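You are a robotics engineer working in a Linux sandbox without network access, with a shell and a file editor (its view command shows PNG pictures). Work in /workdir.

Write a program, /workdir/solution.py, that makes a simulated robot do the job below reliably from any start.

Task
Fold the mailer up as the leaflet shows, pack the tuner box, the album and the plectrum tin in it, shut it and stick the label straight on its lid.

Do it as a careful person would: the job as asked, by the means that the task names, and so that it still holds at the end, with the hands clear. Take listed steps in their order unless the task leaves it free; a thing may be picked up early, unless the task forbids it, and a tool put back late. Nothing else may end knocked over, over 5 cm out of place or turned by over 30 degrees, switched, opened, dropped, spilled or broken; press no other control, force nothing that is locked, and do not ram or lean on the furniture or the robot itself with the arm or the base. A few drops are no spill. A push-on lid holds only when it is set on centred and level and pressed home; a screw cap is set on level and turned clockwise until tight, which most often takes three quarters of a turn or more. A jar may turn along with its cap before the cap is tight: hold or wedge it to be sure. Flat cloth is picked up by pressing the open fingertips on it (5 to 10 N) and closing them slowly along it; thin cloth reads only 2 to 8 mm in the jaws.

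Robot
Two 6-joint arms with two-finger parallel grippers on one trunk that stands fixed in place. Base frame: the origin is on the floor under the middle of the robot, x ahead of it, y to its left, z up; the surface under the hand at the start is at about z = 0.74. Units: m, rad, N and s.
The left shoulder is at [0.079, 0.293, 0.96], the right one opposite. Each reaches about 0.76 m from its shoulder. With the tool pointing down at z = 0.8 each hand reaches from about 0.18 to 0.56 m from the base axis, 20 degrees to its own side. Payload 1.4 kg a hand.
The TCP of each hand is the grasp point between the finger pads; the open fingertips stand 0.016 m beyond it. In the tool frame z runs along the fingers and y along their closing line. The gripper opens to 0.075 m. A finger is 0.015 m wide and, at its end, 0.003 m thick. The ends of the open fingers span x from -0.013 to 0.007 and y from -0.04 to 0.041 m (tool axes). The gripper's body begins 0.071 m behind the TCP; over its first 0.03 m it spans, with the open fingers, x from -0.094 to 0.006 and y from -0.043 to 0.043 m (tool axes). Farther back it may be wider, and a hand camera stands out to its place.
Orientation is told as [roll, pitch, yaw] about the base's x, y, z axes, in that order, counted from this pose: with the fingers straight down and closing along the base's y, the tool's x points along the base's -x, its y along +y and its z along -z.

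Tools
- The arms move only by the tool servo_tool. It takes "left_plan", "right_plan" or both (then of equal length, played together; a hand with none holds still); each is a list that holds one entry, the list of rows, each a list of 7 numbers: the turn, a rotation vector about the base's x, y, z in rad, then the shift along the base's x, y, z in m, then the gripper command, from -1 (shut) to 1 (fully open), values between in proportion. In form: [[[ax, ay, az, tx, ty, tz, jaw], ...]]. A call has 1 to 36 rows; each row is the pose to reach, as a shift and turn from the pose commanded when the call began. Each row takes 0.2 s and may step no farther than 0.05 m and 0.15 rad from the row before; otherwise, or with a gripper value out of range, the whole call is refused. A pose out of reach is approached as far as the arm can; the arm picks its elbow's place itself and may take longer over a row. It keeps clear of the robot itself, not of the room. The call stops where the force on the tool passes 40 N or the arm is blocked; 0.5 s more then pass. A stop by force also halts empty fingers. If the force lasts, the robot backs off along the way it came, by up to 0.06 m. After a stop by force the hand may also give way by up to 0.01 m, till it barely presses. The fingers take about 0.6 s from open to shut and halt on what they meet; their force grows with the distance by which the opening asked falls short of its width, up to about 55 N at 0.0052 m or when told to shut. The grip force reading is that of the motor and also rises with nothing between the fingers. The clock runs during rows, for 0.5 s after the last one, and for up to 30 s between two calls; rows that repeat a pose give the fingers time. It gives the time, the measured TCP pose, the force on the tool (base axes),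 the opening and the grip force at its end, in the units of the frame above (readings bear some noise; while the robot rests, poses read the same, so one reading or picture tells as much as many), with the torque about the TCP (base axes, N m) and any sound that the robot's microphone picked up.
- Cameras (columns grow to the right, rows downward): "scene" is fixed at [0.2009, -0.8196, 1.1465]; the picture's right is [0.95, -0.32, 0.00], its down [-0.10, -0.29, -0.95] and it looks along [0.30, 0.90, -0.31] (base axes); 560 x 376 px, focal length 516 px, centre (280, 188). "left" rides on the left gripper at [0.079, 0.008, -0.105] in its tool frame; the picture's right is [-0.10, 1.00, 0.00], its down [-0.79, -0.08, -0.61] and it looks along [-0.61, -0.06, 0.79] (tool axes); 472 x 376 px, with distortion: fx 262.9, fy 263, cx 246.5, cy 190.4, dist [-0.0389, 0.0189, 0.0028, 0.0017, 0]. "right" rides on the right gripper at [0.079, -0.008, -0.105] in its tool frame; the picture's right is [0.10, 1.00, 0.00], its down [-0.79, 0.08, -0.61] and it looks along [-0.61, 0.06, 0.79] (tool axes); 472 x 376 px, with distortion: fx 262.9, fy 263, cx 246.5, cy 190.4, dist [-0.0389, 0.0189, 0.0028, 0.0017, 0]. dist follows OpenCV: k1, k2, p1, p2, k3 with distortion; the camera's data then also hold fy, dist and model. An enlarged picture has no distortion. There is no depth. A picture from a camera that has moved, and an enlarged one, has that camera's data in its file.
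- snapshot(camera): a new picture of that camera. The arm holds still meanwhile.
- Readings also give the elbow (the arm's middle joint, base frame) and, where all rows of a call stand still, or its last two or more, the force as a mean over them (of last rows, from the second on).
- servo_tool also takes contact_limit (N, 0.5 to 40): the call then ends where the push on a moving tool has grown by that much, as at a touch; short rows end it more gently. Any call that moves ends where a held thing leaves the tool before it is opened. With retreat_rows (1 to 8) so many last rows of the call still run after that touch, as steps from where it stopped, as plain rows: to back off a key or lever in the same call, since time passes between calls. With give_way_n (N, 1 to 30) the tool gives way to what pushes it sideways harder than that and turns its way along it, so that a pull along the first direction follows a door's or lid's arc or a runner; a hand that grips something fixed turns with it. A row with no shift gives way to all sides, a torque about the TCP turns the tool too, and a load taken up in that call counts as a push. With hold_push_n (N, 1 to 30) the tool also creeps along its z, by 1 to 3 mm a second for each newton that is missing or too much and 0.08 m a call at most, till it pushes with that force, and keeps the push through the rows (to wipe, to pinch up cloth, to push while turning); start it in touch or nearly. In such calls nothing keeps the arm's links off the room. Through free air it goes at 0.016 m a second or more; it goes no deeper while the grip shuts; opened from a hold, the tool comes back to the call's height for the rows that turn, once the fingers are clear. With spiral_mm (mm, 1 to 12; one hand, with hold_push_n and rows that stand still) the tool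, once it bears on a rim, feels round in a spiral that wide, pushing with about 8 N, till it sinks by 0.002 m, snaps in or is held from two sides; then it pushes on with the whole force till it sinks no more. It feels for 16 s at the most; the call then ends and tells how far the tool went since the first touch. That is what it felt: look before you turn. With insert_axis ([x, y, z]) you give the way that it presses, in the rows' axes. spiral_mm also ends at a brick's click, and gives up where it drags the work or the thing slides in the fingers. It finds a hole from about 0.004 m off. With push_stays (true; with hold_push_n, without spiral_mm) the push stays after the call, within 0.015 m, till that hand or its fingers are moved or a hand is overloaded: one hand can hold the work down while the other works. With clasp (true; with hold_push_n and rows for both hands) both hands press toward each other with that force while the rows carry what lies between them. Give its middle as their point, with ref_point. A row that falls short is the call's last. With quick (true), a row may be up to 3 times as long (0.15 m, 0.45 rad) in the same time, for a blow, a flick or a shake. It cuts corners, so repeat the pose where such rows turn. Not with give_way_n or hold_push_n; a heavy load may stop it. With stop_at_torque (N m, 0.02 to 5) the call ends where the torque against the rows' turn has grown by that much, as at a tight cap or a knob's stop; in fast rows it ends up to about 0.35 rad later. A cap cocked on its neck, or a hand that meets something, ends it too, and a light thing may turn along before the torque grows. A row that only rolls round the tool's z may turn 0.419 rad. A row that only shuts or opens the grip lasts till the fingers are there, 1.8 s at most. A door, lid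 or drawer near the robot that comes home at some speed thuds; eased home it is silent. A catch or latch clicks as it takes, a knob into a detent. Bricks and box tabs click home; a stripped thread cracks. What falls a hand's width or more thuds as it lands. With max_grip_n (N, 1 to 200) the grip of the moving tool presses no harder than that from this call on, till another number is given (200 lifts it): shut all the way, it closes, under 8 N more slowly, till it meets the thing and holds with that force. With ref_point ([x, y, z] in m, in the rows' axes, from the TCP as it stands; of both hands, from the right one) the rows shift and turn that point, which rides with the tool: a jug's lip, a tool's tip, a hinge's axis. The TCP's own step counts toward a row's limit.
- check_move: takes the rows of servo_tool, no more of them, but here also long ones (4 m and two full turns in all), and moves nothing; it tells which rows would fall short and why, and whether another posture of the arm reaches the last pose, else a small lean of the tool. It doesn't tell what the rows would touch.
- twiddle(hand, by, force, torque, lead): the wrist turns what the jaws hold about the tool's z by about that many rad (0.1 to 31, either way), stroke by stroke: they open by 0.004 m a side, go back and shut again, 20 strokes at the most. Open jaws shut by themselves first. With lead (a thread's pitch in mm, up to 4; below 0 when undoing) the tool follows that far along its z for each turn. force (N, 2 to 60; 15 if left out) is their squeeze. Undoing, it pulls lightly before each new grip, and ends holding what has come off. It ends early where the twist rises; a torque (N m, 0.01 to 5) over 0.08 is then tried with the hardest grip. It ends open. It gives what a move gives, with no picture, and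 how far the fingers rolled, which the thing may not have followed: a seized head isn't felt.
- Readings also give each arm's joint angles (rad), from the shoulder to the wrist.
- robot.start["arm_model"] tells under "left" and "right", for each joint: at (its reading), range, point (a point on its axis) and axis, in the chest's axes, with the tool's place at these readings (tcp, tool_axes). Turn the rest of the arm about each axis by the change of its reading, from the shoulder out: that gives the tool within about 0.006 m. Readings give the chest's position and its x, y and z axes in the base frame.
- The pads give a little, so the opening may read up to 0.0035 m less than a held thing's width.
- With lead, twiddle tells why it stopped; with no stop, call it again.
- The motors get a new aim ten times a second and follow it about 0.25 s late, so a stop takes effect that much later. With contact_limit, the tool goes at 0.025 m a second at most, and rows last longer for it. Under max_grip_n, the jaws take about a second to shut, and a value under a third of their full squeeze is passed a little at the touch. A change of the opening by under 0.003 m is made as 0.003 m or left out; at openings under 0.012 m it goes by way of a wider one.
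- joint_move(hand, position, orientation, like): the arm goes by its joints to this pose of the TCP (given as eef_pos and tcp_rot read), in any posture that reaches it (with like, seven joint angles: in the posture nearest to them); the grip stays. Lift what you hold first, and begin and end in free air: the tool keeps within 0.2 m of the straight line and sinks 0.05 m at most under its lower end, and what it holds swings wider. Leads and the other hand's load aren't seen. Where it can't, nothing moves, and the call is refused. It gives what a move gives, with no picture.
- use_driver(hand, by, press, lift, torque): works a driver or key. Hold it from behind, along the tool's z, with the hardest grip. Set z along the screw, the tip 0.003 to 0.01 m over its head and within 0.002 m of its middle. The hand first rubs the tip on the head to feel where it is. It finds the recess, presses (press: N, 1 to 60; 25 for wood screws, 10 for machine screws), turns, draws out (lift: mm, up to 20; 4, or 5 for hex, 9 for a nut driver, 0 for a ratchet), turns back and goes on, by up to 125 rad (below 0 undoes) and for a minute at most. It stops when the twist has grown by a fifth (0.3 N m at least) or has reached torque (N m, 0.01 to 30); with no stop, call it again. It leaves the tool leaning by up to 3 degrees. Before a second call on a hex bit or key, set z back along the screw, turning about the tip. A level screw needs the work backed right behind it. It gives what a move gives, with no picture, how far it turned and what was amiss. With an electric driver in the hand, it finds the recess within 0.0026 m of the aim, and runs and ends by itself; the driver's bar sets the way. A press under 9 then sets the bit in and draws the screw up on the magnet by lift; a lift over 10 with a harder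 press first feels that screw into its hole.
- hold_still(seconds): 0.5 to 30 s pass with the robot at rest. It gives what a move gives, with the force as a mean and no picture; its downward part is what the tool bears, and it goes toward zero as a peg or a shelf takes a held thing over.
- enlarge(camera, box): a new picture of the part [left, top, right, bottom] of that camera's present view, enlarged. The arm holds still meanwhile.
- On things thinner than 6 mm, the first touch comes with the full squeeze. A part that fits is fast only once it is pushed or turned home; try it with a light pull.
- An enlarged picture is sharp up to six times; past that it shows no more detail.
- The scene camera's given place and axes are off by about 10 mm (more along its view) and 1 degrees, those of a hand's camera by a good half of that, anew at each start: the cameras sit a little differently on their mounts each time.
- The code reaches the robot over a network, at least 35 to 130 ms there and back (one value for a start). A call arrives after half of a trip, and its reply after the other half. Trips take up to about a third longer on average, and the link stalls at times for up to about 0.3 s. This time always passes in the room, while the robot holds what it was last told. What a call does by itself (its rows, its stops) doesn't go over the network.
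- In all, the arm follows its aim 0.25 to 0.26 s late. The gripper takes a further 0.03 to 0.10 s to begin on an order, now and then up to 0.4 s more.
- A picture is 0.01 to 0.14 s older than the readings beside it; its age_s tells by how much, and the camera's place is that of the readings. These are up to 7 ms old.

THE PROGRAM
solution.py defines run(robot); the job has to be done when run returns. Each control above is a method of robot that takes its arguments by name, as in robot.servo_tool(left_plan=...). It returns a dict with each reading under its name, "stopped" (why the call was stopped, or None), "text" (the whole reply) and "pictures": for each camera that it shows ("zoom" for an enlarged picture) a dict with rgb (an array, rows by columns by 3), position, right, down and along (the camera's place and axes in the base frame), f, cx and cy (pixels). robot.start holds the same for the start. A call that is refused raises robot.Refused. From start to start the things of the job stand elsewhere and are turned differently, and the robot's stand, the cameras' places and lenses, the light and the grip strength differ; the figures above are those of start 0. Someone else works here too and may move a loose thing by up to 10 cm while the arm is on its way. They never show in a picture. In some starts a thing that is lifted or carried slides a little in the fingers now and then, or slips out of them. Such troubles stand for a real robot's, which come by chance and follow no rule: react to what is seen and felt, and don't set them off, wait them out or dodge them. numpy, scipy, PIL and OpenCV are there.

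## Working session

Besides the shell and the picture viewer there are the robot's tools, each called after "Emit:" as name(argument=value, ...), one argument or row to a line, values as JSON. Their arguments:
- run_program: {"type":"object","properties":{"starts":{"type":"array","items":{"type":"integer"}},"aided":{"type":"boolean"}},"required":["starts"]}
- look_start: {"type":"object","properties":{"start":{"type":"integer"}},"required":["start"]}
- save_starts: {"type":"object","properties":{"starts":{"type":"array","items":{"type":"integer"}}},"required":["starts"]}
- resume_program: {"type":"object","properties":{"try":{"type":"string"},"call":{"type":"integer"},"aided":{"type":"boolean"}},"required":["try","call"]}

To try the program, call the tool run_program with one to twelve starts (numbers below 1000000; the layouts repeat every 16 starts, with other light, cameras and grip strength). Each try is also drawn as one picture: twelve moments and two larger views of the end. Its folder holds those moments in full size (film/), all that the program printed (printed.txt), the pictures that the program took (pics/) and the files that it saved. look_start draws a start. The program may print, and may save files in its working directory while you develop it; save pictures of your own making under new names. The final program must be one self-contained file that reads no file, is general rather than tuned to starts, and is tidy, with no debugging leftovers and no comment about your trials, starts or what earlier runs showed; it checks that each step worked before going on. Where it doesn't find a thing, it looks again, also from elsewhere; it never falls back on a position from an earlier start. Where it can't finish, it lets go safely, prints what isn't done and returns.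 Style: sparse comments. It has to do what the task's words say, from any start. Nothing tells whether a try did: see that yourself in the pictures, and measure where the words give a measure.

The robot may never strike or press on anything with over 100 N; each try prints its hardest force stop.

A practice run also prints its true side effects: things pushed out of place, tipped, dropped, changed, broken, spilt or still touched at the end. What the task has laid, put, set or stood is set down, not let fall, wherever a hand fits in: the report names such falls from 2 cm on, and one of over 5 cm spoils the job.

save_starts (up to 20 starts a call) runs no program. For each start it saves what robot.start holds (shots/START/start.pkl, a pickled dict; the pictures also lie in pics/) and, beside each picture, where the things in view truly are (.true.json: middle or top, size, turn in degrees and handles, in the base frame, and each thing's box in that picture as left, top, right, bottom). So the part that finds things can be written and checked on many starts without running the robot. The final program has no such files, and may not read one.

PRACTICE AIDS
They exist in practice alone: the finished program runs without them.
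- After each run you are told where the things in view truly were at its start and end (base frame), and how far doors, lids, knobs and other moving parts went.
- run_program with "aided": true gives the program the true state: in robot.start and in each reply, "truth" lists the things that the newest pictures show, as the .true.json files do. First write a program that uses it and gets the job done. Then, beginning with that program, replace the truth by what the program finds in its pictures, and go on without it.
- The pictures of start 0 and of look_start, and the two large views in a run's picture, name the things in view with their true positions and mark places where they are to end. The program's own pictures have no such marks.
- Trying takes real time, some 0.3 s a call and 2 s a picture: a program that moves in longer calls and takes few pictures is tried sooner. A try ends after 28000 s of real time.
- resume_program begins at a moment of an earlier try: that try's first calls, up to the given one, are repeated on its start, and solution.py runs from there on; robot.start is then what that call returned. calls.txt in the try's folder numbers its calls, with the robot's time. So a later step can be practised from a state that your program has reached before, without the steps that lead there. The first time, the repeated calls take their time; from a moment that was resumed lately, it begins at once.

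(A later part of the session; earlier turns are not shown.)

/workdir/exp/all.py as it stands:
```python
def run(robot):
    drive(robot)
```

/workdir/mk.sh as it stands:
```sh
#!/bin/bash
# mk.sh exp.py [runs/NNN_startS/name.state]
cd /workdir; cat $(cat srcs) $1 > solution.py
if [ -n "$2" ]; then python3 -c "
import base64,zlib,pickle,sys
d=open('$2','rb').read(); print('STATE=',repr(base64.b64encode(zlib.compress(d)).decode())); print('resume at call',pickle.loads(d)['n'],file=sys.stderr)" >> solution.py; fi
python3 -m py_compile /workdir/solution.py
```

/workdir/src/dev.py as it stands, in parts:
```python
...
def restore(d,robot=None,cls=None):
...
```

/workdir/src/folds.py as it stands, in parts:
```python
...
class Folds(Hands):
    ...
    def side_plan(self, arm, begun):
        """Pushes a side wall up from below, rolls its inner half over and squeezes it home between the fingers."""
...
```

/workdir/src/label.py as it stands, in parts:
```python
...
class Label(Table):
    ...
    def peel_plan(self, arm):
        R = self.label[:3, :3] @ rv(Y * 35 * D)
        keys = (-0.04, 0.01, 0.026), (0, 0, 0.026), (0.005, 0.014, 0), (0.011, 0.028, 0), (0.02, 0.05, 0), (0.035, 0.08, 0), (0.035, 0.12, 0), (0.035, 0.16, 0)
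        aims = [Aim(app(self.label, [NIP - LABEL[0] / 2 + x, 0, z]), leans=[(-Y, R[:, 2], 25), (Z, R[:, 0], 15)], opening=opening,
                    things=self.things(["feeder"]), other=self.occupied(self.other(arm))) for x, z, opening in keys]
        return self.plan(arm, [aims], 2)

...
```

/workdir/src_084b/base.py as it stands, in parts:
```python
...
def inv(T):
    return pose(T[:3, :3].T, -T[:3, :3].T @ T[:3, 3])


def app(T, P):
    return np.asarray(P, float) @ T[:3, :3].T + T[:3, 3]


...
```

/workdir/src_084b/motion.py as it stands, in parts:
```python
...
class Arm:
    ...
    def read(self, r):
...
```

```bash
cd /workdir; python3 - <<'EOF'
exec(open('lib.py').read())
for r in ('095_start70','095_start71','095_start68'):
    for k,h in ((8,'left'),(9,'right')):
        b=restore(pickle.load(open('runs/%s/s%02d.state'%(r,k),'rb'))); a=b.arms[h]
        p=b.side_plan(a,False); print(r,h,p.choice,np.round(p.costs).astype(int))
for T,a in list(zip(p.poses,p.aims))[:12]: print((app(inv(b.M),T[:3,3])*1000).round(),a.opening)
b=restore(pickle.load(open('runs/095_start79/s18.state','rb'))); p=b.peel_plan(b.right); print(p.costs)
EOF
./mk.sh exp/all.py
```

```text
    plan side_plan l 1 [ 4  4  4  4  4  4  3  2  2  2  2  2  3  2  2  1  1  1  1  0  0  0  1 27]
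095_start70 left 1 [ 4  4  4  4  4  4  3  2  2  2  2  2  3  2  2  1  1  1  1  0  0  0  1 27]
095_start70 right 0 [4 4 4 4 4 4 3 2 2 2 2 2 2 2 2 1 1 1 1 0 0 0 0 8]
095_start71 left 1 [4 4 4 4 4 4 3 2 2 2 2 2 3 2 2 1 1 1 1 1 0 0 0 4]
095_start71 right 0 [4 4 4 4 4 4 3 2 2 2 2 2 3 2 1 1 1 1 1 0 0 0 0 5]
095_start68 left 1 [4 4 4 4 4 4 3 2 2 2 2 2 3 2 2 1 1 1 1 0 0 0 0 0]
095_start68 right 0 [4 4 4 4 4 4 3 2 2 2 2 2 2 2 2 1 1 1 1 0 0 0 0 0]
[ -30. -264.   43.] 0.0
[ -30. -256.    6.] 0.0
[ -30. -227.    6.] 0.0
[ -26. -226.   20.] 0
[ -23. -210.   45.] 0
[ -19. -187.   73.] 0
[ -19. -161.   93.] 0
[ -15. -139.  101.] 0.012
[ -10. -117.  105.] 0.026
[  -8. -110.  100.] 0.03902892058644617
[  -8. -108.   89.] 0.0456308571466329
[  -8. -106.   79.] 0.04980383114479978
[np.float64(0.21536042220421125), np.float64(0.004194745567717633), np.float64(1.920225904494091e-05), np.float64(0.00028095054062936444), np.float64(0.00027180042839766976), np.float64(0.000228513143798221), np.float64(1.3158201353168361e-06), np.float64(0.004206190644764036)]
```

Emit:
run_program(
  starts=[70,71,79,80,84,86,87,89,90,91,92,95],
  aided=true,
)

```text
start 70: the program ran to its end; ended at 1630 s after 747 calls; force stops 2, the hardest at 40 N; side effects: none; picture: runs/096_start70/film.png
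truly, at the start (base frame, m): mailer middle [0.333, -0.123, 0.741], turned -93.0 degrees; tuner box middle [0.37, 0.202, 0.749], turned 116.0 degrees; mailer inside top [0.337, -0.123, 0.743], turned -93.0 degrees; album middle [0.613, 0.132, 0.748], turned 165.0 degrees; plectrum tin middle [0.275, 0.187, 0.748], turned -89.0 degrees; label middle [0.505, -0.37, 0.815], turned -95.0 degrees; mailer left front ear middle [0.244, 0.017, 0.741], turned to -0.0 degrees (shut 90.0, open 0.0); mailer left wall top middle [0.343, 0.052, 0.741], turned to 0.0 degrees (shut 90.0, open 0.0); mailer left inner wall middle [0.345, 0.086, 0.741], turned to 0.0 degrees (shut 90.0, open 0.0); mailer left outer wall middle [0.341, 0.017, 0.741], turned to 0.0 degrees (shut 90.0, open 0.0); mailer front wall middle [0.235, -0.117, 0.741], turned to 0.0 degrees (shut 90.0, open 0.0); mailer right outer wall middle [0.324, -0.263, 0.741], turned to 0.0 degrees (shut 90.0, open 0.0); mailer right front ear middle [0.228, -0.252, 0.741], turned to -0.0 degrees (shut 90.0, open 0.0); mailer right wall top middle [0.322, -0.297, 0.741], turned to 0.0 degrees (shut 90.0, open 0.0); mailer back wall middle [0.431, -0.129, 0.741], turned to -0.0 degrees (shut 90.0, open 0.0); mailer right back ear middle [0.421, -0.263, 0.741], turned to 0.0 degrees (shut 90.0, open 0.0)
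truly, at the end (base frame, m): mailer middle [0.356, 0.022, 0.741], turned -96.0 degrees; label middle [0.357, -0.002, 0.804], turned -95.0 degrees; mailer left wall top middle [0.367, 0.126, 0.804], turned to 91.4 degrees (shut 90.0, open 0.0); mailer right wall top middle [0.346, -0.083, 0.805], turned to 87.7 degrees (shut 90.0, open 0.0); mailer left front ear middle [0.33, 0.13, 0.772], turned to 89.6 degrees (shut 90.0, open 0.0); mailer left lid wing middle [0.365, 0.117, 0.779], turned to 92.8 degrees (shut 90.0, open 0.0); mailer left outer wall middle [0.367, 0.13, 0.773], turned to 89.6 degrees (shut 90.0, open 0.0); mailer left inner wall middle [0.366, 0.123, 0.773], turned to 88.0 degrees (shut 90.0, open 0.0); mailer right outer wall middle [0.346, -0.086, 0.773], turned to 89.6 degrees (shut 90.0, open 0.0); mailer right lid wing middle [0.347, -0.073, 0.779], turned to 94.1 degrees (shut 90.0, open 0.0); mailer right inner wall middle [0.346, -0.079, 0.774], turned to 91.6 degrees (shut 90.0, open 0.0); mailer lid middle [0.357, 0.022, 0.802], turned to 90.8 degrees (shut 90.0, open 0.0); mailer front wall middle [0.29, 0.028, 0.773], turned to 89.2 degrees (shut 90.0, open 0.0); mailer tuck flap middle [0.293, 0.028, 0.772], turned to 88.8 degrees (shut 90.0, open 0.0)
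truly, parts that move: mailer left front ear turns from 90 (shut) to 0 (open) degrees: -0 at the start, -23.4 to 142.8 on the way, 89.6 at the end; mailer left wall top turns from 90 (shut) to 0 (open) degrees: 0 at the start, 0 to 98.2 on the way, 91.4 at the end; mailer left inner wall turns from 90 (shut) to 0 (open) degrees: 0 at the start, 0 to 108.6 on the way, 88 at the end; mailer left outer wall turns from 90 (shut) to 0 (open) degrees: 0 at the start, -0.1 to 90.4 on the way, 89.6 at the end; mailer front wall turns from 90 (shut) to 0 (open) degrees: 0 at the start, 0 to 146.2 on the way, 89.2 at the end; mailer right outer wall turns from 90 (shut) to 0 (open) degrees: 0 at the start, -0.1 to 90.4 on the way, 89.6 at the end; mailer right front ear turns from 90 (shut) to 0 (open) degrees: -0 at the start, -23.4 to 150.3 on the way, 89.6 at the end; mailer right wall top turns from 90 (shut) to 0 (open) degrees: 0 at the start, 0 to 98.2 on the way, 87.7 at the end
DONE 20

start 71: the program ran to its end; ended at 1171 s after 528 calls; force stops 2, the hardest at 40 N; side effects: ml box front is still touched; picture: runs/096_start71/film.png
truly, at the start (base frame, m): mailer middle [0.357, -0.152, 0.741], turned -107.0 degrees; tuner box middle [0.413, 0.193, 0.749], turned -82.0 degrees; mailer inside top [0.361, -0.154, 0.743], turned -107.0 degrees; album middle [0.608, 0.075, 0.748], turned 138.0 degrees; plectrum tin middle [0.297, 0.194, 0.748], turned 51.0 degrees; label middle [0.445, -0.439, 0.815], turned -88.0 degrees; mailer left front ear middle [0.304, 0.005, 0.741], turned to -0.0 degrees (shut 90.0, open 0.0); mailer left inner wall middle [0.419, 0.047, 0.741], turned to 0.0 degrees (shut 90.0, open 0.0); mailer left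 wall top middle [0.409, 0.014, 0.741], turned to 0.0 degrees (shut 90.0, open 0.0); mailer left outer wall middle [0.398, -0.019, 0.741], turned to 0.0 degrees (shut 90.0, open 0.0); mailer right outer wall middle [0.315, -0.286, 0.741], turned to 0.0 degrees (shut 90.0, open 0.0); mailer right wall top middle [0.305, -0.319, 0.741], turned to 0.0 degrees (shut 90.0, open 0.0); mailer front wall middle [0.263, -0.123, 0.741], turned to 0.0 degrees (shut 90.0, open 0.0); mailer back wall middle [0.451, -0.182, 0.741], turned to -0.0 degrees (shut 90.0, open 0.0); mailer right front ear middle [0.224, -0.253, 0.741], turned to -0.0 degrees (shut 90.0, open 0.0); mailer right back ear middle [0.409, -0.31, 0.741], turned to 0.0 degrees (shut 90.0, open 0.0)
truly, at the end (base frame, m): mailer middle [0.354, 0.024, 0.742], turned -92.0 degrees; tuner box middle [0.41, 0.404, 0.749], turned 17.0 degrees; mailer inside top [0.358, 0.024, 0.743], turned -92.0 degrees; album middle [0.528, 0.409, 0.748], turned -167.0 degrees; plectrum tin middle [0.287, 0.397, 0.748], turned -130.0 degrees; label middle [0.445, -0.439, 0.815], turned -88.0 degrees; mailer front wall middle [0.288, 0.026, 0.773], turned to 89.8 degrees (shut 90.0, open 0.0); mailer left inner wall middle [0.357, 0.126, 0.773], turned to 86.2 degrees (shut 90.0, open 0.0); mailer left wall top middle [0.357, 0.129, 0.804], turned to 93.2 degrees (shut 90.0, open 0.0); mailer left outer wall middle [0.357, 0.133, 0.773], turned to 89.6 degrees (shut 90.0, open 0.0); mailer right lid wing middle [0.42, -0.098, 0.871], turned to 0.2 degrees (shut 90.0, open 0.0); mailer right front ear middle [0.314, -0.086, 0.772], turned to 76.6 degrees (shut 90.0, open 0.0); mailer right back ear middle [0.389, -0.081, 0.773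], turned to 91.1 degrees (shut 90.0, open 0.0); mailer left back ear middle [0.394, 0.128, 0.773], turned to 89.6 degrees (shut 90.0, open 0.0); mailer right inner wall middle [0.349, -0.174, 0.774], turned to 0.2 degrees (shut 90.0, open 0.0); mailer right outer wall middle [0.35, -0.115, 0.745], turned to 5.9 degrees (shut 90.0, open 0.0)
truly, parts that move: mailer left front ear turns from 90 (shut) to 0 (open) degrees: -0 at the start, -19.2 to 149.5 on the way, 89.6 at the end; mailer left inner wall turns from 90 (shut) to 0 (open) degrees: 0 at the start, -0.1 to 111.4 on the way, 86.2 at the end; mailer left wall top turns from 90 (shut) to 0 (open) degrees: 0 at the start, 0 to 98.2 on the way, 93.2 at the end; mailer left outer wall turns from 90 (shut) to 0 (open) degrees: 0 at the start, 0 to 90.5 on the way, 89.6 at the end; mailer right outer wall turns from 90 (shut) to 0 (open) degrees: 0 at the start, -0.1 to 9.2 on the way, 5.9 at the end; mailer right wall top turns from 90 (shut) to 0 (open) degrees: 0 at the start, 0 to 37 on the way, 36.9 at the end; mailer front wall turns from 90 (shut) to 0 (open) degrees: 0 at the start, 0 to 144.6 on the way, 89.8 at the end; mailer back wall turns from 90 (shut) to 0 (open) degrees: -0 at the start, -0 to 148.2 on the way, 88.5 at the end
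STOPPED at 9 lock the right side a side wall slipped off the finger

start 79: the program ran to its end; ended at 1761 s after 798 calls; force stops 0; side effects: none; picture: runs/096_start79/film.png
truly, at the start (base frame, m): mailer middle [0.325, -0.094, 0.741], turned -110.0 degrees; tuner box middle [0.369, 0.216, 0.749], turned -56.0 degrees; mailer inside top [0.329, -0.096, 0.743], turned -110.0 degrees; album middle [0.554, 0.086, 0.748], turned -31.0 degrees; plectrum tin middle [0.247, 0.179, 0.748], turned -79.0 degrees; label middle [0.528, -0.445, 0.815], turned -85.0 degrees; mailer left front ear middle [0.281, 0.066, 0.741], turned to -0.0 degrees (shut 90.0, open 0.0); mailer right outer wall middle [0.276, -0.225, 0.741], turned to 0.0 degrees (shut 90.0, open 0.0); mailer front wall middle [0.233, -0.06, 0.741], turned to 0.0 degrees (shut 90.0, open 0.0); mailer back wall middle [0.417, -0.128, 0.741], turned to -0.0 degrees (shut 90.0, open 0.0); mailer left inner wall middle [0.398, 0.102, 0.741], turned to 0.0 degrees (shut 90.0, open 0.0); mailer left wall top middle [0.386, 0.07, 0.741], turned to 0.0 degrees (shut 90.0, open 0.0); mailer left outer wall middle [0.374, 0.037, 0.741], turned to 0.0 degrees (shut 90.0, open 0.0); mailer right front ear middle [0.187, -0.187, 0.741], turned to -0.0 degrees (shut 90.0, open 0.0); mailer right wall top middle [0.264, -0.258, 0.741], turned to 0.0 degrees (shut 90.0, open 0.0); mailer right back ear middle [0.368, -0.254, 0.741], turned to 0.0 degrees (shut 90.0, open 0.0)
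truly, at the end (base frame, m): label middle [0.368, 0.005, 0.804], turned -92.0 degrees; mailer left wall top middle [0.368, 0.134, 0.805], turned to 87.9 degrees (shut 90.0, open 0.0); mailer right wall top middle [0.361, -0.076, 0.805], turned to 86.7 degrees (shut 90.0, open 0.0); mailer left front ear middle [0.331, 0.136, 0.772], turned to 89.6 degrees (shut 90.0, open 0.0); mailer left lid wing middle [0.367, 0.125, 0.779], turned to 92.7 degrees (shut 90.0, open 0.0); mailer left outer wall middle [0.368, 0.138, 0.773], turned to 89.6 degrees (shut 90.0, open 0.0); mailer left inner wall middle [0.368, 0.13, 0.774], turned to 91.4 degrees (shut 90.0, open 0.0); mailer right lid wing middle [0.361, -0.067, 0.779], turned to 92.6 degrees (shut 90.0, open 0.0); mailer right outer wall middle [0.361, -0.079, 0.773], turned to 89.6 degrees (shut 90.0, open 0.0); mailer right inner wall middle [0.361, -0.072, 0.774], turned to 92.6 degrees (shut 90.0, open 0.0); mailer lid middle [0.365, 0.029, 0.802], turned to 90.9 degrees (shut 90.0, open 0.0); mailer front wall middle [0.298, 0.032, 0.773], turned to 89.2 degrees (shut 90.0, open 0.0); mailer tuck flap middle [0.301, 0.031, 0.772], turned to 88.7 degrees (shut 90.0, open 0.0)
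truly, parts that move: mailer left front ear turns from 90 (shut) to 0 (open) degrees: -0 at the start, -23.5 to 140.9 on the way, 89.6 at the end; mailer right outer wall turns from 90 (shut) to 0 (open) degrees: 0 at the start, 0 to 90.4 on the way, 89.6 at the end; mailer front wall turns from 90 (shut) to 0 (open) degrees: 0 at the start, 0 to 146.3 on the way, 89.2 at the end; mailer back wall turns from 90 (shut) to 0 (open) degrees: -0 at the start, -0 to 147 on the way, 91.2 at the end; mailer left inner wall turns from 90 (shut) to 0 (open) degrees: 0 at the start, -0.1 to 110.3 on the way, 91.4 at the end; mailer left wall top turns from 90 (shut) to 0 (open) degrees: 0 at the start, 0 to 98.6 on the way, 87.9 at the end; mailer left outer wall turns from 90 (shut) to 0 (open) degrees: 0 at the start, -0.1 to 90.4 on the way, 89.6 at the end; mailer right front ear turns from 90 (shut) to 0 (open) degrees: -0 at the start, -23.5 to 155 on the way, 89.6 at the end
DONE 20

start 80: the program ran to its end; ended at 1764 s after 827 calls; force stops 2, the hardest at 40 N; side effects: none; picture: runs/096_start80/film.png
truly, at the start (base frame, m): mailer middle [0.388, -0.068, 0.741], turned -99.0 degrees; tuner box middle [0.374, 0.299, 0.749], turned -35.0 degrees; mailer inside top [0.392, -0.068, 0.743], turned -99.0 degrees; album middle [0.529, 0.21, 0.748], turned -82.0 degrees; plectrum tin middle [0.264, 0.238, 0.748], turned -91.0 degrees; label middle [0.512, -0.298, 0.815], turned -105.0 degrees; mailer left inner wall middle [0.421, 0.139, 0.742], turned to 0.0 degrees (shut 90.0, open 0.0); mailer left wall top middle [0.415, 0.105, 0.742], turned to 0.0 degrees (shut 90.0, open 0.0); mailer left front ear middle [0.314, 0.08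, 0.742], turned to 0.0 degrees (shut 90.0, open 0.0); mailer front wall middle [0.292, -0.053, 0.741], turned to 0.0 degrees (shut 90.0, open 0.0); mailer left outer wall middle [0.41, 0.071, 0.741], turned to 0.0 degrees (shut 90.0, open 0.0); mailer right front ear middle [0.272, -0.186, 0.741], turned to 0.0 degrees (shut 90.0, open 0.0); mailer right outer wall middle [0.367, -0.206, 0.742], turned to 0.0 degrees (shut 90.0, open 0.0); mailer left back ear middle [0.505, 0.05, 0.741], turned to 0.0 degrees (shut 90.0, open 0.0); mailer right wall top middle [0.361, -0.241, 0.742], turned to 0.0 degrees (shut 90.0, open 0.0); mailer right inner wall middle [0.356, -0.274, 0.742], turned to 0.0 degrees (shut 90.0, open 0.0)
truly, at the end (base frame, m): mailer middle [0.351, 0.012, 0.741], turned -96.0 degrees; plectrum tin middle [0.357, 0.062, 0.751], turned 85.0 degrees; label middle [0.512, -0.298, 0.815], turned -105.0 degrees; mailer left lid wing middle [0.359, 0.108, 0.823], turned to 92.1 degrees (shut 90.0, open 0.0); mailer tuck flap middle [0.288, 0.019, 0.862], turned to 71.0 degrees (shut 90.0, open 0.0); mailer right lid wing middle [0.338, -0.083, 0.823], turned to 93.2 degrees (shut 90.0, open 0.0); mailer left wall top middle [0.363, 0.117, 0.804], turned to 91.7 degrees (shut 90.0, open 0.0); mailer right wall top middle [0.34, -0.092, 0.805], turned to 80.4 degrees (shut 90.0, open 0.0); mailer lid middle [0.363, 0.011, 0.842], turned to 54.0 degrees (shut 90.0, open 0.0); mailer left outer wall middle [0.363, 0.12, 0.773], turned to 89.6 degrees (shut 90.0, open 0.0); mailer right outer wall middle [0.339, -0.096, 0.773], turned to 89.6 degrees (shut 90.0, open 0.0); mailer left inner wall middle [0.362, 0.113, 0.773], turned to 87.7 degrees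 (shut 90.0, open 0.0); mailer front wall middle [0.286, 0.019, 0.773], turned to 90.8 degrees (shut 90.0, open 0.0)
truly, parts that move: mailer left inner wall turns from 90 (shut) to 0 (open) degrees: 0 at the start, -0.1 to 113 on the way, 87.7 at the end; mailer left wall top turns from 90 (shut) to 0 (open) degrees: 0 at the start, 0 to 97.8 on the way, 91.7 at the end; mailer left front ear turns from 90 (shut) to 0 (open) degrees: 0 at the start, -14.1 to 141.5 on the way, 89.6 at the end; mailer front wall turns from 90 (shut) to 0 (open) degrees: 0 at the start, 0 to 142.9 on the way, 90.8 at the end; mailer left outer wall turns from 90 (shut) to 0 (open) degrees: 0 at the start, -0.1 to 90.4 on the way, 89.6 at the end; mailer right front ear turns from 90 (shut) to 0 (open) degrees: 0 at the start, -14.1 to 153.6 on the way, 89.6 at the end; mailer right outer wall turns from 90 (shut) to 0 (open) degrees: 0 at the start, 0 to 90.4 on the way, 89.6 at the end; mailer left back ear turns from 90 (shut) to 0 (open) degrees: 0 at the start, -27.9 to 151.8 on the way, 89.6 at the end
STOPPED at 17 shut the lid the lid isn't shut

start 84: the program ran to its end; ended at 1714 s after 800 calls; force stops 0; side effects: none; picture: runs/096_start84/film.png
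truly, at the start (base frame, m): mailer middle [0.417, 0.001, 0.741], turned -85.0 degrees; tuner box middle [0.536, 0.284, 0.749], turned -3.0 degrees; mailer inside top [0.421, 0.002, 0.743], turned -85.0 degrees; album middle [0.648, 0.322, 0.748], turned 68.0 degrees; plectrum tin middle [0.405, 0.314, 0.748], turned 26.0 degrees; label middle [0.59, -0.22, 0.815], turned -90.0 degrees; mailer right front ear middle [0.332, -0.141, 0.741], turned to -0.0 degrees (shut 90.0, open 0.0); mailer front wall middle [0.32, -0.007, 0.741], turned to 0.0 degrees (shut 90.0, open 0.0); mailer right outer wall middle [0.429, -0.138, 0.741], turned to 0.0 degrees (shut 90.0, open 0.0); mailer right wall top middle [0.431, -0.173, 0.741], turned to 0.0 degrees (shut 90.0, open 0.0); mailer right inner wall middle [0.434, -0.207, 0.741], turned to 0.0 degrees (shut 90.0, open 0.0); mailer right back ear middle [0.525, -0.125, 0.741], turned to 0.0 degrees (shut 90.0, open 0.0); mailer back wall middle [0.515, 0.009, 0.741], turned to -0.0 degrees (shut 90.0, open 0.0); mailer left front ear middle [0.309, 0.128, 0.741], turned to -0.0 degrees (shut 90.0, open 0.0); mailer left outer wall middle [0.405, 0.141, 0.741], turned to 0.0 degrees (shut 90.0, open 0.0); mailer left wall top middle [0.403, 0.176, 0.741], turned to 0.0 degrees (shut 90.0, open 0.0)
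truly, at the end (base frame, m): label middle [0.382, -0.012, 0.804], turned -92.0 degrees; mailer left wall top middle [0.378, 0.128, 0.804], turned to 91.8 degrees (shut 90.0, open 0.0); mailer right wall top middle [0.376, -0.083, 0.804], turned to 91.9 degrees (shut 90.0, open 0.0); mailer left front ear middle [0.341, 0.128, 0.772], turned to 89.6 degrees (shut 90.0, open 0.0); mailer left lid wing middle [0.378, 0.119, 0.779], turned to 91.4 degrees (shut 90.0, open 0.0); mailer left outer wall middle [0.378, 0.131, 0.773], turned to 89.6 degrees (shut 90.0, open 0.0); mailer left inner wall middle [0.378, 0.124, 0.773], turned to 87.5 degrees (shut 90.0, open 0.0); mailer right lid wing middle [0.376, -0.073, 0.779], turned to 92.4 degrees (shut 90.0, open 0.0); mailer right outer wall middle [0.376, -0.086, 0.773], turned to 89.6 degrees (shut 90.0, open 0.0); mailer right inner wall middle [0.376, -0.079, 0.773], turned to 87.4 degrees (shut 90.0, open 0.0); mailer lid middle [0.378, 0.023, 0.802], turned to 90.8 degrees (shut 90.0, open 0.0); mailer front wall middle [0.31, 0.023, 0.773], turned to 89.2 degrees (shut 90.0, open 0.0); mailer tuck flap middle [0.313, 0.023, 0.772], turned to 88.8 degrees (shut 90.0, open 0.0)
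truly, parts that move: mailer right front ear turns from 90 (shut) to 0 (open) degrees: -0 at the start, -14.4 to 151.1 on the way, 89.6 at the end; mailer front wall turns from 90 (shut) to 0 (open) degrees: 0 at the start, -0.1 to 143 on the way, 89.2 at the end; mailer right outer wall turns from 90 (shut) to 0 (open) degrees: 0 at the start, 0 to 90.5 on the way, 89.6 at the end; mailer right wall top turns from 90 (shut) to 0 (open) degrees: 0 at the start, 0 to 98.3 on the way, 91.9 at the end; mailer right inner wall turns from 90 (shut) to 0 (open) degrees: 0 at the start, 0 to 110.3 on the way, 87.4 at the end; mailer right back ear turns from 90 (shut) to 0 (open) degrees: 0 at the start, -12.5 to 156.5 on the way, 89.6 at the end; mailer back wall turns from 90 (shut) to 0 (open) degrees: -0 at the start, -0 to 146.9 on the way, 91.2 at the end; mailer left front ear turns from 90 (shut) to 0 (open) degrees: -0 at the start, -14.4 to 139.2 on the way, 89.6 at the end
DONE 20

start 86: the program ran to its end; ended at 1717 s after 782 calls; force stops 2, the hardest at 40 N; side effects: none; picture: runs/096_start86/film.png
truly, at the start (base frame, m): mailer middle [0.333, -0.123, 0.741], turned -93.0 degrees; tuner box middle [0.37, 0.202, 0.749], turned 116.0 degrees; mailer inside top [0.337, -0.123, 0.743], turned -93.0 degrees; album middle [0.613, 0.132, 0.748], turned 165.0 degrees; plectrum tin middle [0.275, 0.187, 0.748], turned -89.0 degrees; label middle [0.505, -0.37, 0.815], turned -95.0 degrees; mailer left inner wall middle [0.345, 0.086, 0.741], turned to 0.0 degrees (shut 90.0, open 0.0); mailer right outer wall middle [0.324, -0.263, 0.741], turned to 0.0 degrees (shut 90.0, open 0.0); mailer left wall top middle [0.343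, 0.052, 0.741], turned to 0.0 degrees (shut 90.0, open 0.0); mailer right wall top middle [0.322, -0.297, 0.741], turned to 0.0 degrees (shut 90.0, open 0.0); mailer right back ear middle [0.421, -0.263, 0.741], turned to 0.0 degrees (shut 90.0, open 0.0); mailer left outer wall middle [0.341, 0.017, 0.741], turned to 0.0 degrees (shut 90.0, open 0.0); mailer right front ear middle [0.228, -0.252, 0.741], turned to -0.0 degrees (shut 90.0, open 0.0); mailer left front ear middle [0.244, 0.017, 0.741], turned to -0.0 degrees (shut 90.0, open 0.0); mailer right inner wall middle [0.32, -0.332, 0.741], turned to 0.0 degrees (shut 90.0, open 0.0); mailer back wall middle [0.431, -0.129, 0.741], turned to -0.0 degrees (shut 90.0, open 0.0)
truly, at the end (base frame, m): label middle [0.36, -0.016, 0.804], turned -93.0 degrees; mailer left wall top middle [0.366, 0.113, 0.804], turned to 92.1 degrees (shut 90.0, open 0.0); mailer right wall top middle [0.353, -0.097, 0.804], turned to 91.8 degrees (shut 90.0, open 0.0); mailer left front ear middle [0.329, 0.116, 0.772], turned to 89.6 degrees (shut 90.0, open 0.0); mailer left lid wing middle [0.365, 0.104, 0.779], turned to 92.6 degrees (shut 90.0, open 0.0); mailer left outer wall middle [0.366, 0.117, 0.773], turned to 89.6 degrees (shut 90.0, open 0.0); mailer left inner wall middle [0.366, 0.11, 0.773], turned to 87.3 degrees (shut 90.0, open 0.0); mailer right lid wing middle [0.353, -0.088, 0.779], turned to 91.5 degrees (shut 90.0, open 0.0); mailer right outer wall middle [0.353, -0.1, 0.773], turned to 89.6 degrees (shut 90.0, open 0.0); mailer right inner wall middle [0.354, -0.093, 0.773], turned to 87.5 degrees (shut 90.0, open 0.0); mailer lid middle [0.36, 0.008, 0.802], turned to 90.8 degrees (shut 90.0,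 open 0.0); mailer front wall middle [0.293, 0.012, 0.773], turned to 89.2 degrees (shut 90.0, open 0.0); mailer tuck flap middle [0.296, 0.012, 0.772], turned to 88.8 degrees (shut 90.0, open 0.0)
truly, parts that move: mailer left inner wall turns from 90 (shut) to 0 (open) degrees: 0 at the start, -0.1 to 111.4 on the way, 87.3 at the end; mailer right outer wall turns from 90 (shut) to 0 (open) degrees: 0 at the start, -0.1 to 90.4 on the way, 89.6 at the end; mailer left wall top turns from 90 (shut) to 0 (open) degrees: 0 at the start, 0 to 98.4 on the way, 92.1 at the end; mailer right wall top turns from 90 (shut) to 0 (open) degrees: 0 at the start, 0 to 98.1 on the way, 91.8 at the end; mailer right back ear turns from 90 (shut) to 0 (open) degrees: 0 at the start, -13.5 to 158.6 on the way, 89.6 at the end; mailer left outer wall turns from 90 (shut) to 0 (open) degrees: 0 at the start, -0.1 to 90.4 on the way, 89.6 at the end; mailer right front ear turns from 90 (shut) to 0 (open) degrees: -0 at the start, -25.7 to 149.8 on the way, 89.6 at the end; mailer left front ear turns from 90 (shut) to 0 (open) degrees: -0 at the start, -25.7 to 146.3 on the way, 89.6 at the end
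DONE 20

start 87: the program ran to its end; ended at 1807 s after 829 calls; force stops 2, the hardest at 40 N; side effects: none; picture: runs/096_start87/film.png
truly, at the start (base frame, m): mailer middle [0.357, -0.152, 0.741], turned -107.0 degrees; tuner box middle [0.413, 0.193, 0.749], turned -82.0 degrees; mailer inside top [0.361, -0.154, 0.743], turned -107.0 degrees; album middle [0.608, 0.075, 0.748], turned 138.0 degrees; plectrum tin middle [0.297, 0.194, 0.748], turned 51.0 degrees; label middle [0.445, -0.439, 0.815], turned -88.0 degrees; mailer left front ear middle [0.304, 0.005, 0.741], turned to -0.0 degrees (shut 90.0, open 0.0); mailer right outer wall middle [0.315, -0.286, 0.741], turned to 0.0 degrees (shut 90.0, open 0.0); mailer left outer wall middle [0.398, -0.019, 0.741], turned to 0.0 degrees (shut 90.0, open 0.0); mailer left wall top middle [0.409, 0.014, 0.741], turned to 0.0 degrees (shut 90.0, open 0.0); mailer front wall middle [0.263, -0.123, 0.741], turned to 0.0 degrees (shut 90.0, open 0.0); mailer left inner wall middle [0.419, 0.047, 0.741], turned to 0.0 degrees (shut 90.0, open 0.0); mailer right wall top middle [0.305, -0.319, 0.741], turned to 0.0 degrees (shut 90.0, open 0.0); mailer back wall middle [0.451, -0.182, 0.741], turned to -0.0 degrees (shut 90.0, open 0.0); mailer right front ear middle [0.224, -0.253, 0.741], turned to -0.0 degrees (shut 90.0, open 0.0); mailer right back ear middle [0.409, -0.31, 0.741], turned to 0.0 degrees (shut 90.0, open 0.0)
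truly, at the end (base frame, m): label middle [0.364, -0.002, 0.804], turned -92.0 degrees; mailer left wall top middle [0.368, 0.126, 0.805], turned to 81.8 degrees (shut 90.0, open 0.0); mailer right wall top middle [0.36, -0.084, 0.805], turned to 90.3 degrees (shut 90.0, open 0.0); mailer left front ear middle [0.331, 0.128, 0.772], turned to 89.6 degrees (shut 90.0, open 0.0); mailer left lid wing middle [0.367, 0.117, 0.779], turned to 91.6 degrees (shut 90.0, open 0.0); mailer left outer wall middle [0.368, 0.13, 0.773], turned to 89.6 degrees (shut 90.0, open 0.0); mailer left inner wall middle [0.368, 0.123, 0.774], turned to 97.5 degrees (shut 90.0, open 0.0); mailer right lid wing middle [0.36, -0.075, 0.779], turned to 92.7 degrees (shut 90.0, open 0.0); mailer right outer wall middle [0.36, -0.087, 0.773], turned to 89.6 degrees (shut 90.0, open 0.0); mailer right inner wall middle [0.36, -0.08, 0.773], turned to 89.1 degrees (shut 90.0, open 0.0); mailer lid middle [0.364, 0.021, 0.802], turned to 90.8 degrees (shut 90.0, open 0.0); mailer front wall middle [0.297, 0.024, 0.773], turned to 89.2 degrees (shut 90.0, open 0.0); mailer tuck flap middle [0.3, 0.024, 0.772], turned to 88.8 degrees (shut 90.0, open 0.0)
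truly, parts that move: mailer left front ear turns from 90 (shut) to 0 (open) degrees: -0 at the start, -24 to 146.4 on the way, 89.6 at the end; mailer right outer wall turns from 90 (shut) to 0 (open) degrees: 0 at the start, -0.1 to 90.4 on the way, 89.6 at the end; mailer left outer wall turns from 90 (shut) to 0 (open) degrees: 0 at the start, -0.1 to 90.4 on the way, 89.6 at the end; mailer left wall top turns from 90 (shut) to 0 (open) degrees: 0 at the start, 0 to 98.8 on the way, 81.8 at the end; mailer front wall turns from 90 (shut) to 0 (open) degrees: 0 at the start, 0 to 146.4 on the way, 89.2 at the end; mailer left inner wall turns from 90 (shut) to 0 (open) degrees: 0 at the start, -0.1 to 110.5 on the way, 97.5 at the end; mailer right wall top turns from 90 (shut) to 0 (open) degrees: 0 at the start, 0 to 99.5 on the way, 90.3 at the end; mailer back wall turns from 90 (shut) to 0 (open) degrees: -0 at the start, -0.1 to 147.1 on the way, 91.2 at the end
DONE 20

start 89: the program ran to its end; ended at 1661 s after 785 calls; force stops 1, the hardest at 40 N; side effects: none; picture: runs/096_start89/film.png
truly, at the start (base frame, m): mailer middle [0.433, 0.034, 0.741], turned -107.0 degrees; tuner box middle [0.352, 0.353, 0.749], turned 142.0 degrees; mailer inside top [0.437, 0.033, 0.743], turned -107.0 degrees; album middle [0.554, 0.331, 0.748], turned -171.0 degrees; plectrum tin middle [0.625, 0.25, 0.748], turned 67.0 degrees; label middle [0.531, -0.246, 0.815], turned -84.0 degrees; mailer right front ear middle [0.302, -0.067, 0.741], turned to -0.0 degrees (shut 90.0, open 0.0); mailer front wall middle [0.34, 0.062, 0.741], turned to 0.0 degrees (shut 90.0, open 0.0); mailer left front ear middle [0.38, 0.191, 0.741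], turned to 0.0 degrees (shut 90.0, open 0.0); mailer right outer wall middle [0.393, -0.1, 0.742], turned to 0.0 degrees (shut 90.0, open 0.0); mailer right wall top middle [0.383, -0.133, 0.742], turned to 0.0 degrees (shut 90.0, open 0.0); mailer right inner wall middle [0.373, -0.166, 0.742], turned to 0.0 degrees (shut 90.0, open 0.0); mailer left wall top middle [0.484, 0.201, 0.742], turned to 0.0 degrees (shut 90.0, open 0.0); mailer left outer wall middle [0.474, 0.168, 0.742], turned to 0.0 degrees (shut 90.0, open 0.0); mailer left inner wall middle [0.494, 0.234, 0.742], turned to 0.0 degrees (shut 90.0, open 0.0); mailer right back ear middle [0.487, -0.123, 0.742], turned to 0.0 degrees (shut 90.0, open 0.0)
truly, at the end (base frame, m): mailer middle [0.349, 0.021, 0.741], turned -91.0 degrees; label middle [0.351, -0.002, 0.804], turned -91.0 degrees; mailer left wall top middle [0.35, 0.126, 0.804], turned to 91.6 degrees (shut 90.0, open 0.0); mailer right wall top middle [0.347, -0.085, 0.804], turned to 92.1 degrees (shut 90.0, open 0.0); mailer left lid wing middle [0.35, 0.117, 0.779], turned to 91.9 degrees (shut 90.0, open 0.0); mailer left outer wall middle [0.35, 0.129, 0.773], turned to 89.6 degrees (shut 90.0, open 0.0); mailer left inner wall middle [0.35, 0.122, 0.773], turned to 87.7 degrees (shut 90.0, open 0.0); mailer right lid wing middle [0.346, -0.075, 0.779], turned to 92.6 degrees (shut 90.0, open 0.0); mailer right outer wall middle [0.347, -0.088, 0.773], turned to 89.6 degrees (shut 90.0, open 0.0); mailer right inner wall middle [0.347, -0.081, 0.773], turned to 87.3 degrees (shut 90.0, open 0.0); mailer lid middle [0.349, 0.021, 0.802], turned to 90.9 degrees (shut 90.0, open 0.0); mailer front wall middle [0.282, 0.022,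 0.773], turned to 89.2 degrees (shut 90.0, open 0.0); mailer tuck flap middle [0.285, 0.022, 0.772], turned to 88.8 degrees (shut 90.0, open 0.0); mailer back wall middle [0.414, 0.019, 0.773], turned to 91.2 degrees (shut 90.0, open 0.0)
truly, parts that move: mailer right front ear turns from 90 (shut) to 0 (open) degrees: -0 at the start, -20.5 to 150.8 on the way, 89.6 at the end; mailer front wall turns from 90 (shut) to 0 (open) degrees: 0 at the start, 0 to 145.1 on the way, 89.2 at the end; mailer left front ear turns from 90 (shut) to 0 (open) degrees: 0 at the start, -20.5 to 146.3 on the way, 89.6 at the end; mailer right outer wall turns from 90 (shut) to 0 (open) degrees: 0 at the start, 0 to 90.4 on the way, 89.6 at the end; mailer right wall top turns from 90 (shut) to 0 (open) degrees: 0 at the start, 0 to 98.2 on the way, 92.1 at the end; mailer right inner wall turns from 90 (shut) to 0 (open) degrees: 0 at the start, 0 to 109.4 on the way, 87.3 at the end; mailer left wall top turns from 90 (shut) to 0 (open) degrees: 0 at the start, 0 to 98.5 on the way, 91.6 at the end; mailer left outer wall turns from 90 (shut) to 0 (open) degrees: 0 at the start, -0.4 to 90.4 on the way, 89.6 at the end
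DONE 20

start 90: the program ran to its end; ended at 1762 s after 798 calls; force stops 2, the hardest at 40 N; side effects: none; picture: runs/096_start90/film.png
truly, at the start (base frame, m): mailer middle [0.334, 0.061, 0.741], turned -98.0 degrees; tuner box middle [0.457, 0.365, 0.749], turned 88.0 degrees; mailer inside top [0.338, 0.061, 0.743], turned -98.0 degrees; album middle [0.571, 0.39, 0.748], turned -20.0 degrees; plectrum tin middle [0.321, 0.416, 0.748], turned 74.0 degrees; label middle [0.499, -0.239, 0.815], turned -82.0 degrees; mailer right front ear middle [0.219, -0.058, 0.741], turned to -0.0 degrees (shut 90.0, open 0.0); mailer front wall middle [0.237, 0.075, 0.741], turned to 0.0 degrees (shut 90.0, open 0.0); mailer right outer wall middle [0.314, -0.077, 0.741], turned to 0.0 degrees (shut 90.0, open 0.0); mailer right wall top middle [0.308, -0.112, 0.741], turned to 0.0 degrees (shut 90.0, open 0.0); mailer right inner wall middle [0.304, -0.146, 0.741], turned to 0.0 degrees (shut 90.0, open 0.0); mailer right back ear middle [0.41, -0.086, 0.741], turned to 0.0 degrees (shut 90.0, open 0.0); mailer back wall middle [0.431, 0.047, 0.741], turned to -0.0 degrees (shut 90.0, open 0.0); mailer left front ear middle [0.258, 0.209, 0.741], turned to -0.0 degrees (shut 90.0, open 0.0); mailer left outer wall middle [0.354, 0.2, 0.741], turned to 0.0 degrees (shut 90.0, open 0.0); mailer left wall top middle [0.359, 0.234, 0.741], turned to 0.0 degrees (shut 90.0, open 0.0)
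truly, at the end (base frame, m): label middle [0.362, -0.018, 0.804], turned -94.0 degrees; mailer left wall top middle [0.368, 0.109, 0.805], turned to 80.8 degrees (shut 90.0, open 0.0); mailer right wall top middle [0.357, -0.101, 0.804], turned to 91.9 degrees (shut 90.0, open 0.0); mailer left lid wing middle [0.367, 0.1, 0.779], turned to 92.9 degrees (shut 90.0, open 0.0); mailer left outer wall middle [0.368, 0.113, 0.773], turned to 89.6 degrees (shut 90.0, open 0.0); mailer left inner wall middle [0.368, 0.106, 0.775], turned to 98.5 degrees (shut 90.0, open 0.0); mailer right lid wing middle [0.357, -0.091, 0.779], turned to 92.6 degrees (shut 90.0, open 0.0); mailer right outer wall middle [0.357, -0.104, 0.773], turned to 89.6 degrees (shut 90.0, open 0.0); mailer right inner wall middle [0.357, -0.097, 0.773], turned to 87.4 degrees (shut 90.0, open 0.0); mailer lid middle [0.363, 0.004, 0.802], turned to 90.9 degrees (shut 90.0, open 0.0); mailer front wall middle [0.295, 0.008, 0.773], turned to 89.2 degrees (shut 90.0, open 0.0); mailer tuck flap middle [0.298, 0.008, 0.772], turned to 88.8 degrees (shut 90.0, open 0.0); label feeder middle [0.525, -0.235, 0.777], turned -82.0 degrees
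truly, parts that move: mailer right front ear turns from 90 (shut) to 0 (open) degrees: -0 at the start, -24.3 to 150.1 on the way, 89.6 at the end; mailer front wall turns from 90 (shut) to 0 (open) degrees: 0 at the start, 0 to 146.5 on the way, 89.2 at the end; mailer right outer wall turns from 90 (shut) to 0 (open) degrees: 0 at the start, 0 to 90.4 on the way, 89.6 at the end; mailer right wall top turns from 90 (shut) to 0 (open) degrees: 0 at the start, 0 to 98.3 on the way, 91.9 at the end; mailer right inner wall turns from 90 (shut) to 0 (open) degrees: 0 at the start, 0 to 111.7 on the way, 87.4 at the end; mailer right back ear turns from 90 (shut) to 0 (open) degrees: 0 at the start, -9.6 to 154.7 on the way, 89.6 at the end; mailer back wall turns from 90 (shut) to 0 (open) degrees: -0 at the start, -0 to 145.4 on the way, 91.2 at the end; mailer left front ear turns from 90 (shut) to 0 (open) degrees: -0 at the start, -24.3 to 142.5 on the way, 89.6 at the end
DONE 20

start 91: the simulator could not run this start; take another

start 92: the program ran to its end; ended at 1788 s after 846 calls; force stops 1, the hardest at 40 N; side effects: none; picture: runs/096_start92/film.png
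truly, at the start (base frame, m): mailer middle [0.352, -0.069, 0.741], turned -92.0 degrees; tuner box middle [0.377, 0.244, 0.749], turned 17.0 degrees; mailer inside top [0.356, -0.069, 0.743], turned -92.0 degrees; album middle [0.518, 0.217, 0.748], turned -145.0 degrees; plectrum tin middle [0.254, 0.236, 0.748], turned 54.0 degrees; label middle [0.497, -0.344, 0.815], turned -101.0 degrees; mailer left inner wall middle [0.359, 0.14, 0.741], turned to 0.0 degrees (shut 90.0, open 0.0); mailer left wall top middle [0.358, 0.106, 0.741], turned to 0.0 degrees (shut 90.0, open 0.0); mailer left front ear middle [0.26, 0.069, 0.741], turned to -0.0 degrees (shut 90.0, open 0.0); mailer left outer wall middle [0.357, 0.071, 0.741], turned to 0.0 degrees (shut 90.0, open 0.0); mailer front wall middle [0.255, -0.066, 0.741], turned to 0.0 degrees (shut 90.0, open 0.0); mailer right front ear middle [0.251, -0.201, 0.741], turned to -0.0 degrees (shut 90.0, open 0.0); mailer left back ear middle [0.454, 0.062, 0.741], turned to 0.0 degrees (shut 90.0, open 0.0); mailer right outer wall middle [0.347, -0.209, 0.741], turned to 0.0 degrees (shut 90.0, open 0.0); mailer back wall middle [0.45, -0.073, 0.741], turned to -0.0 degrees (shut 90.0, open 0.0); mailer right wall top middle [0.346, -0.244, 0.741], turned to 0.0 degrees (shut 90.0, open 0.0)
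truly, at the end (base frame, m): mailer middle [0.369, 0.011, 0.741], turned -95.0 degrees; label middle [0.372, -0.014, 0.804], turned -96.0 degrees; mailer left wall top middle [0.379, 0.116, 0.804], turned to 92.0 degrees (shut 90.0, open 0.0); mailer right wall top middle [0.359, -0.094, 0.805], turned to 88.0 degrees (shut 90.0, open 0.0); mailer left front ear middle [0.343, 0.119, 0.772], turned to 89.6 degrees (shut 90.0, open 0.0); mailer left lid wing middle [0.378, 0.107, 0.779], turned to 92.7 degrees (shut 90.0, open 0.0); mailer left outer wall middle [0.38, 0.119, 0.773], turned to 89.6 degrees (shut 90.0, open 0.0); mailer left inner wall middle [0.379, 0.112, 0.773], turned to 87.3 degrees (shut 90.0, open 0.0); mailer right lid wing middle [0.36, -0.084, 0.779], turned to 92.2 degrees (shut 90.0, open 0.0); mailer right outer wall middle [0.359, -0.097, 0.773], turned to 89.6 degrees (shut 90.0, open 0.0); mailer right inner wall middle [0.36, -0.09, 0.774], turned to 91.4 degrees (shut 90.0, open 0.0); mailer lid middle [0.37, 0.011, 0.802], turned to 90.9 degrees (shut 90.0, open 0.0); mailer front wall middle [0.303, 0.018, 0.773], turned to 89.2 degrees (shut 90.0, open 0.0); mailer tuck flap middle [0.306, 0.017, 0.772], turned to 88.7 degrees (shut 90.0, open 0.0)
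truly, parts that move: mailer left inner wall turns from 90 (shut) to 0 (open) degrees: 0 at the start, -0.1 to 111.6 on the way, 87.3 at the end; mailer left wall top turns from 90 (shut) to 0 (open) degrees: 0 at the start, 0 to 98.4 on the way, 92 at the end; mailer left front ear turns from 90 (shut) to 0 (open) degrees: -0 at the start, -16.9 to 140.1 on the way, 89.6 at the end; mailer left outer wall turns from 90 (shut) to 0 (open) degrees: 0 at the start, 0 to 90.4 on the way, 89.6 at the end; mailer front wall turns from 90 (shut) to 0 (open) degrees: 0 at the start, 0 to 143.8 on the way, 89.2 at the end; mailer right front ear turns from 90 (shut) to 0 (open) degrees: -0 at the start, -16.9 to 151.2 on the way, 89.6 at the end; mailer left back ear turns from 90 (shut) to 0 (open) degrees: 0 at the start, -27.8 to 153 on the way, 89.6 at the end; mailer right outer wall turns from 90 (shut) to 0 (open) degrees: 0 at the start, 0 to 90.5 on the way, 89.6 at the end
DONE 20

start 95: the program ran to its end; ended at 1351 s after 611 calls; force stops 0; side effects: plectrum tin was let fall 3 cm into its place; picture: runs/096_start95/film.png
truly, at the start (base frame, m): mailer middle [0.325, -0.094, 0.741], turned -110.0 degrees; tuner box middle [0.369, 0.216, 0.749], turned -56.0 degrees; mailer inside top [0.329, -0.096, 0.743], turned -110.0 degrees; album middle [0.554, 0.086, 0.748], turned -31.0 degrees; plectrum tin middle [0.247, 0.179, 0.748], turned -79.0 degrees; label middle [0.528, -0.445, 0.815], turned -85.0 degrees; mailer left front ear middle [0.281, 0.066, 0.741], turned to -0.0 degrees (shut 90.0, open 0.0); mailer left wall top middle [0.386, 0.07, 0.741], turned to 0.0 degrees (shut 90.0, open 0.0); mailer left inner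 wall middle [0.398, 0.102, 0.741], turned to 0.0 degrees (shut 90.0, open 0.0); mailer left outer wall middle [0.374, 0.037, 0.741], turned to 0.0 degrees (shut 90.0, open 0.0); mailer right outer wall middle [0.276, -0.225, 0.741], turned to 0.0 degrees (shut 90.0, open 0.0); mailer front wall middle [0.233, -0.06, 0.741], turned to 0.0 degrees (shut 90.0, open 0.0); mailer back wall middle [0.417, -0.128, 0.741], turned to -0.0 degrees (shut 90.0, open 0.0); mailer right front ear middle [0.187, -0.187, 0.741], turned to -0.0 degrees (shut 90.0, open 0.0); mailer right wall top middle [0.264, -0.258, 0.741], turned to 0.0 degrees (shut 90.0, open 0.0); mailer right back ear middle [0.368, -0.254, 0.741], turned to 0.0 degrees (shut 90.0, open 0.0)
truly, at the end (base frame, m): mailer middle [0.36, 0.026, 0.741], turned -89.0 degrees; tuner box middle [0.359, -0.018, 0.752], turned -90.0 degrees; mailer inside top [0.364, 0.026, 0.743], turned -89.0 degrees; album middle [0.359, -0.018, 0.769], turned -85.0 degrees; plectrum tin middle [0.209, 0.198, 0.748], turned -91.0 degrees; label middle [0.528, -0.445, 0.815], turned -85.0 degrees; mailer left wall top middle [0.359, 0.131, 0.804], turned to 93.4 degrees (shut 90.0, open 0.0); mailer front wall middle [0.294, 0.025, 0.773], turned to 90.2 degrees (shut 90.0, open 0.0); mailer left outer wall middle [0.359, 0.134, 0.773], turned to 89.6 degrees (shut 90.0, open 0.0); mailer left inner wall middle [0.359, 0.127, 0.773], turned to 85.9 degrees (shut 90.0, open 0.0); mailer left lid wing middle [0.428, 0.148, 0.871], turned to 0.3 degrees (shut 90.0, open 0.0); mailer lid middle [0.43, 0.027, 0.869], turned to -1.5 degrees (shut 90.0, open 0.0); mailer back wall middle [0.427, 0.027, 0.773], turned to 89.4 degrees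 (shut 90.0, open 0.0); mailer right front ear middle [0.325, -0.08, 0.772], turned to 89.6 degrees (shut 90.0, open 0.0); mailer right wall top middle [0.362, -0.079, 0.804], turned to 92.2 degrees (shut 90.0, open 0.0); mailer right inner wall middle [0.362, -0.075, 0.773], turned to 87.1 degrees (shut 90.0, open 0.0)
truly, parts that move: mailer left front ear turns from 90 (shut) to 0 (open) degrees: -0 at the start, -23.5 to 145.4 on the way, 89.6 at the end; mailer left wall top turns from 90 (shut) to 0 (open) degrees: 0 at the start, 0 to 98.4 on the way, 93.4 at the end; mailer left inner wall turns from 90 (shut) to 0 (open) degrees: 0 at the start, -0.1 to 109.3 on the way, 85.9 at the end; mailer left outer wall turns from 90 (shut) to 0 (open) degrees: 0 at the start, -0.1 to 90.4 on the way, 89.6 at the end; mailer right outer wall turns from 90 (shut) to 0 (open) degrees: 0 at the start, -0.1 to 90.4 on the way, 89.6 at the end; mailer front wall turns from 90 (shut) to 0 (open) degrees: 0 at the start, 0 to 146.3 on the way, 90.2 at the end; mailer back wall turns from 90 (shut) to 0 (open) degrees: -0 at the start, -0 to 147.9 on the way, 89.4 at the end; mailer right front ear turns from 90 (shut) to 0 (open) degrees: -0 at the start, -23.5 to 152.1 on the way, 89.6 at the end
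STOPPED at 12 pack the plectrum tin the way was blocked
```

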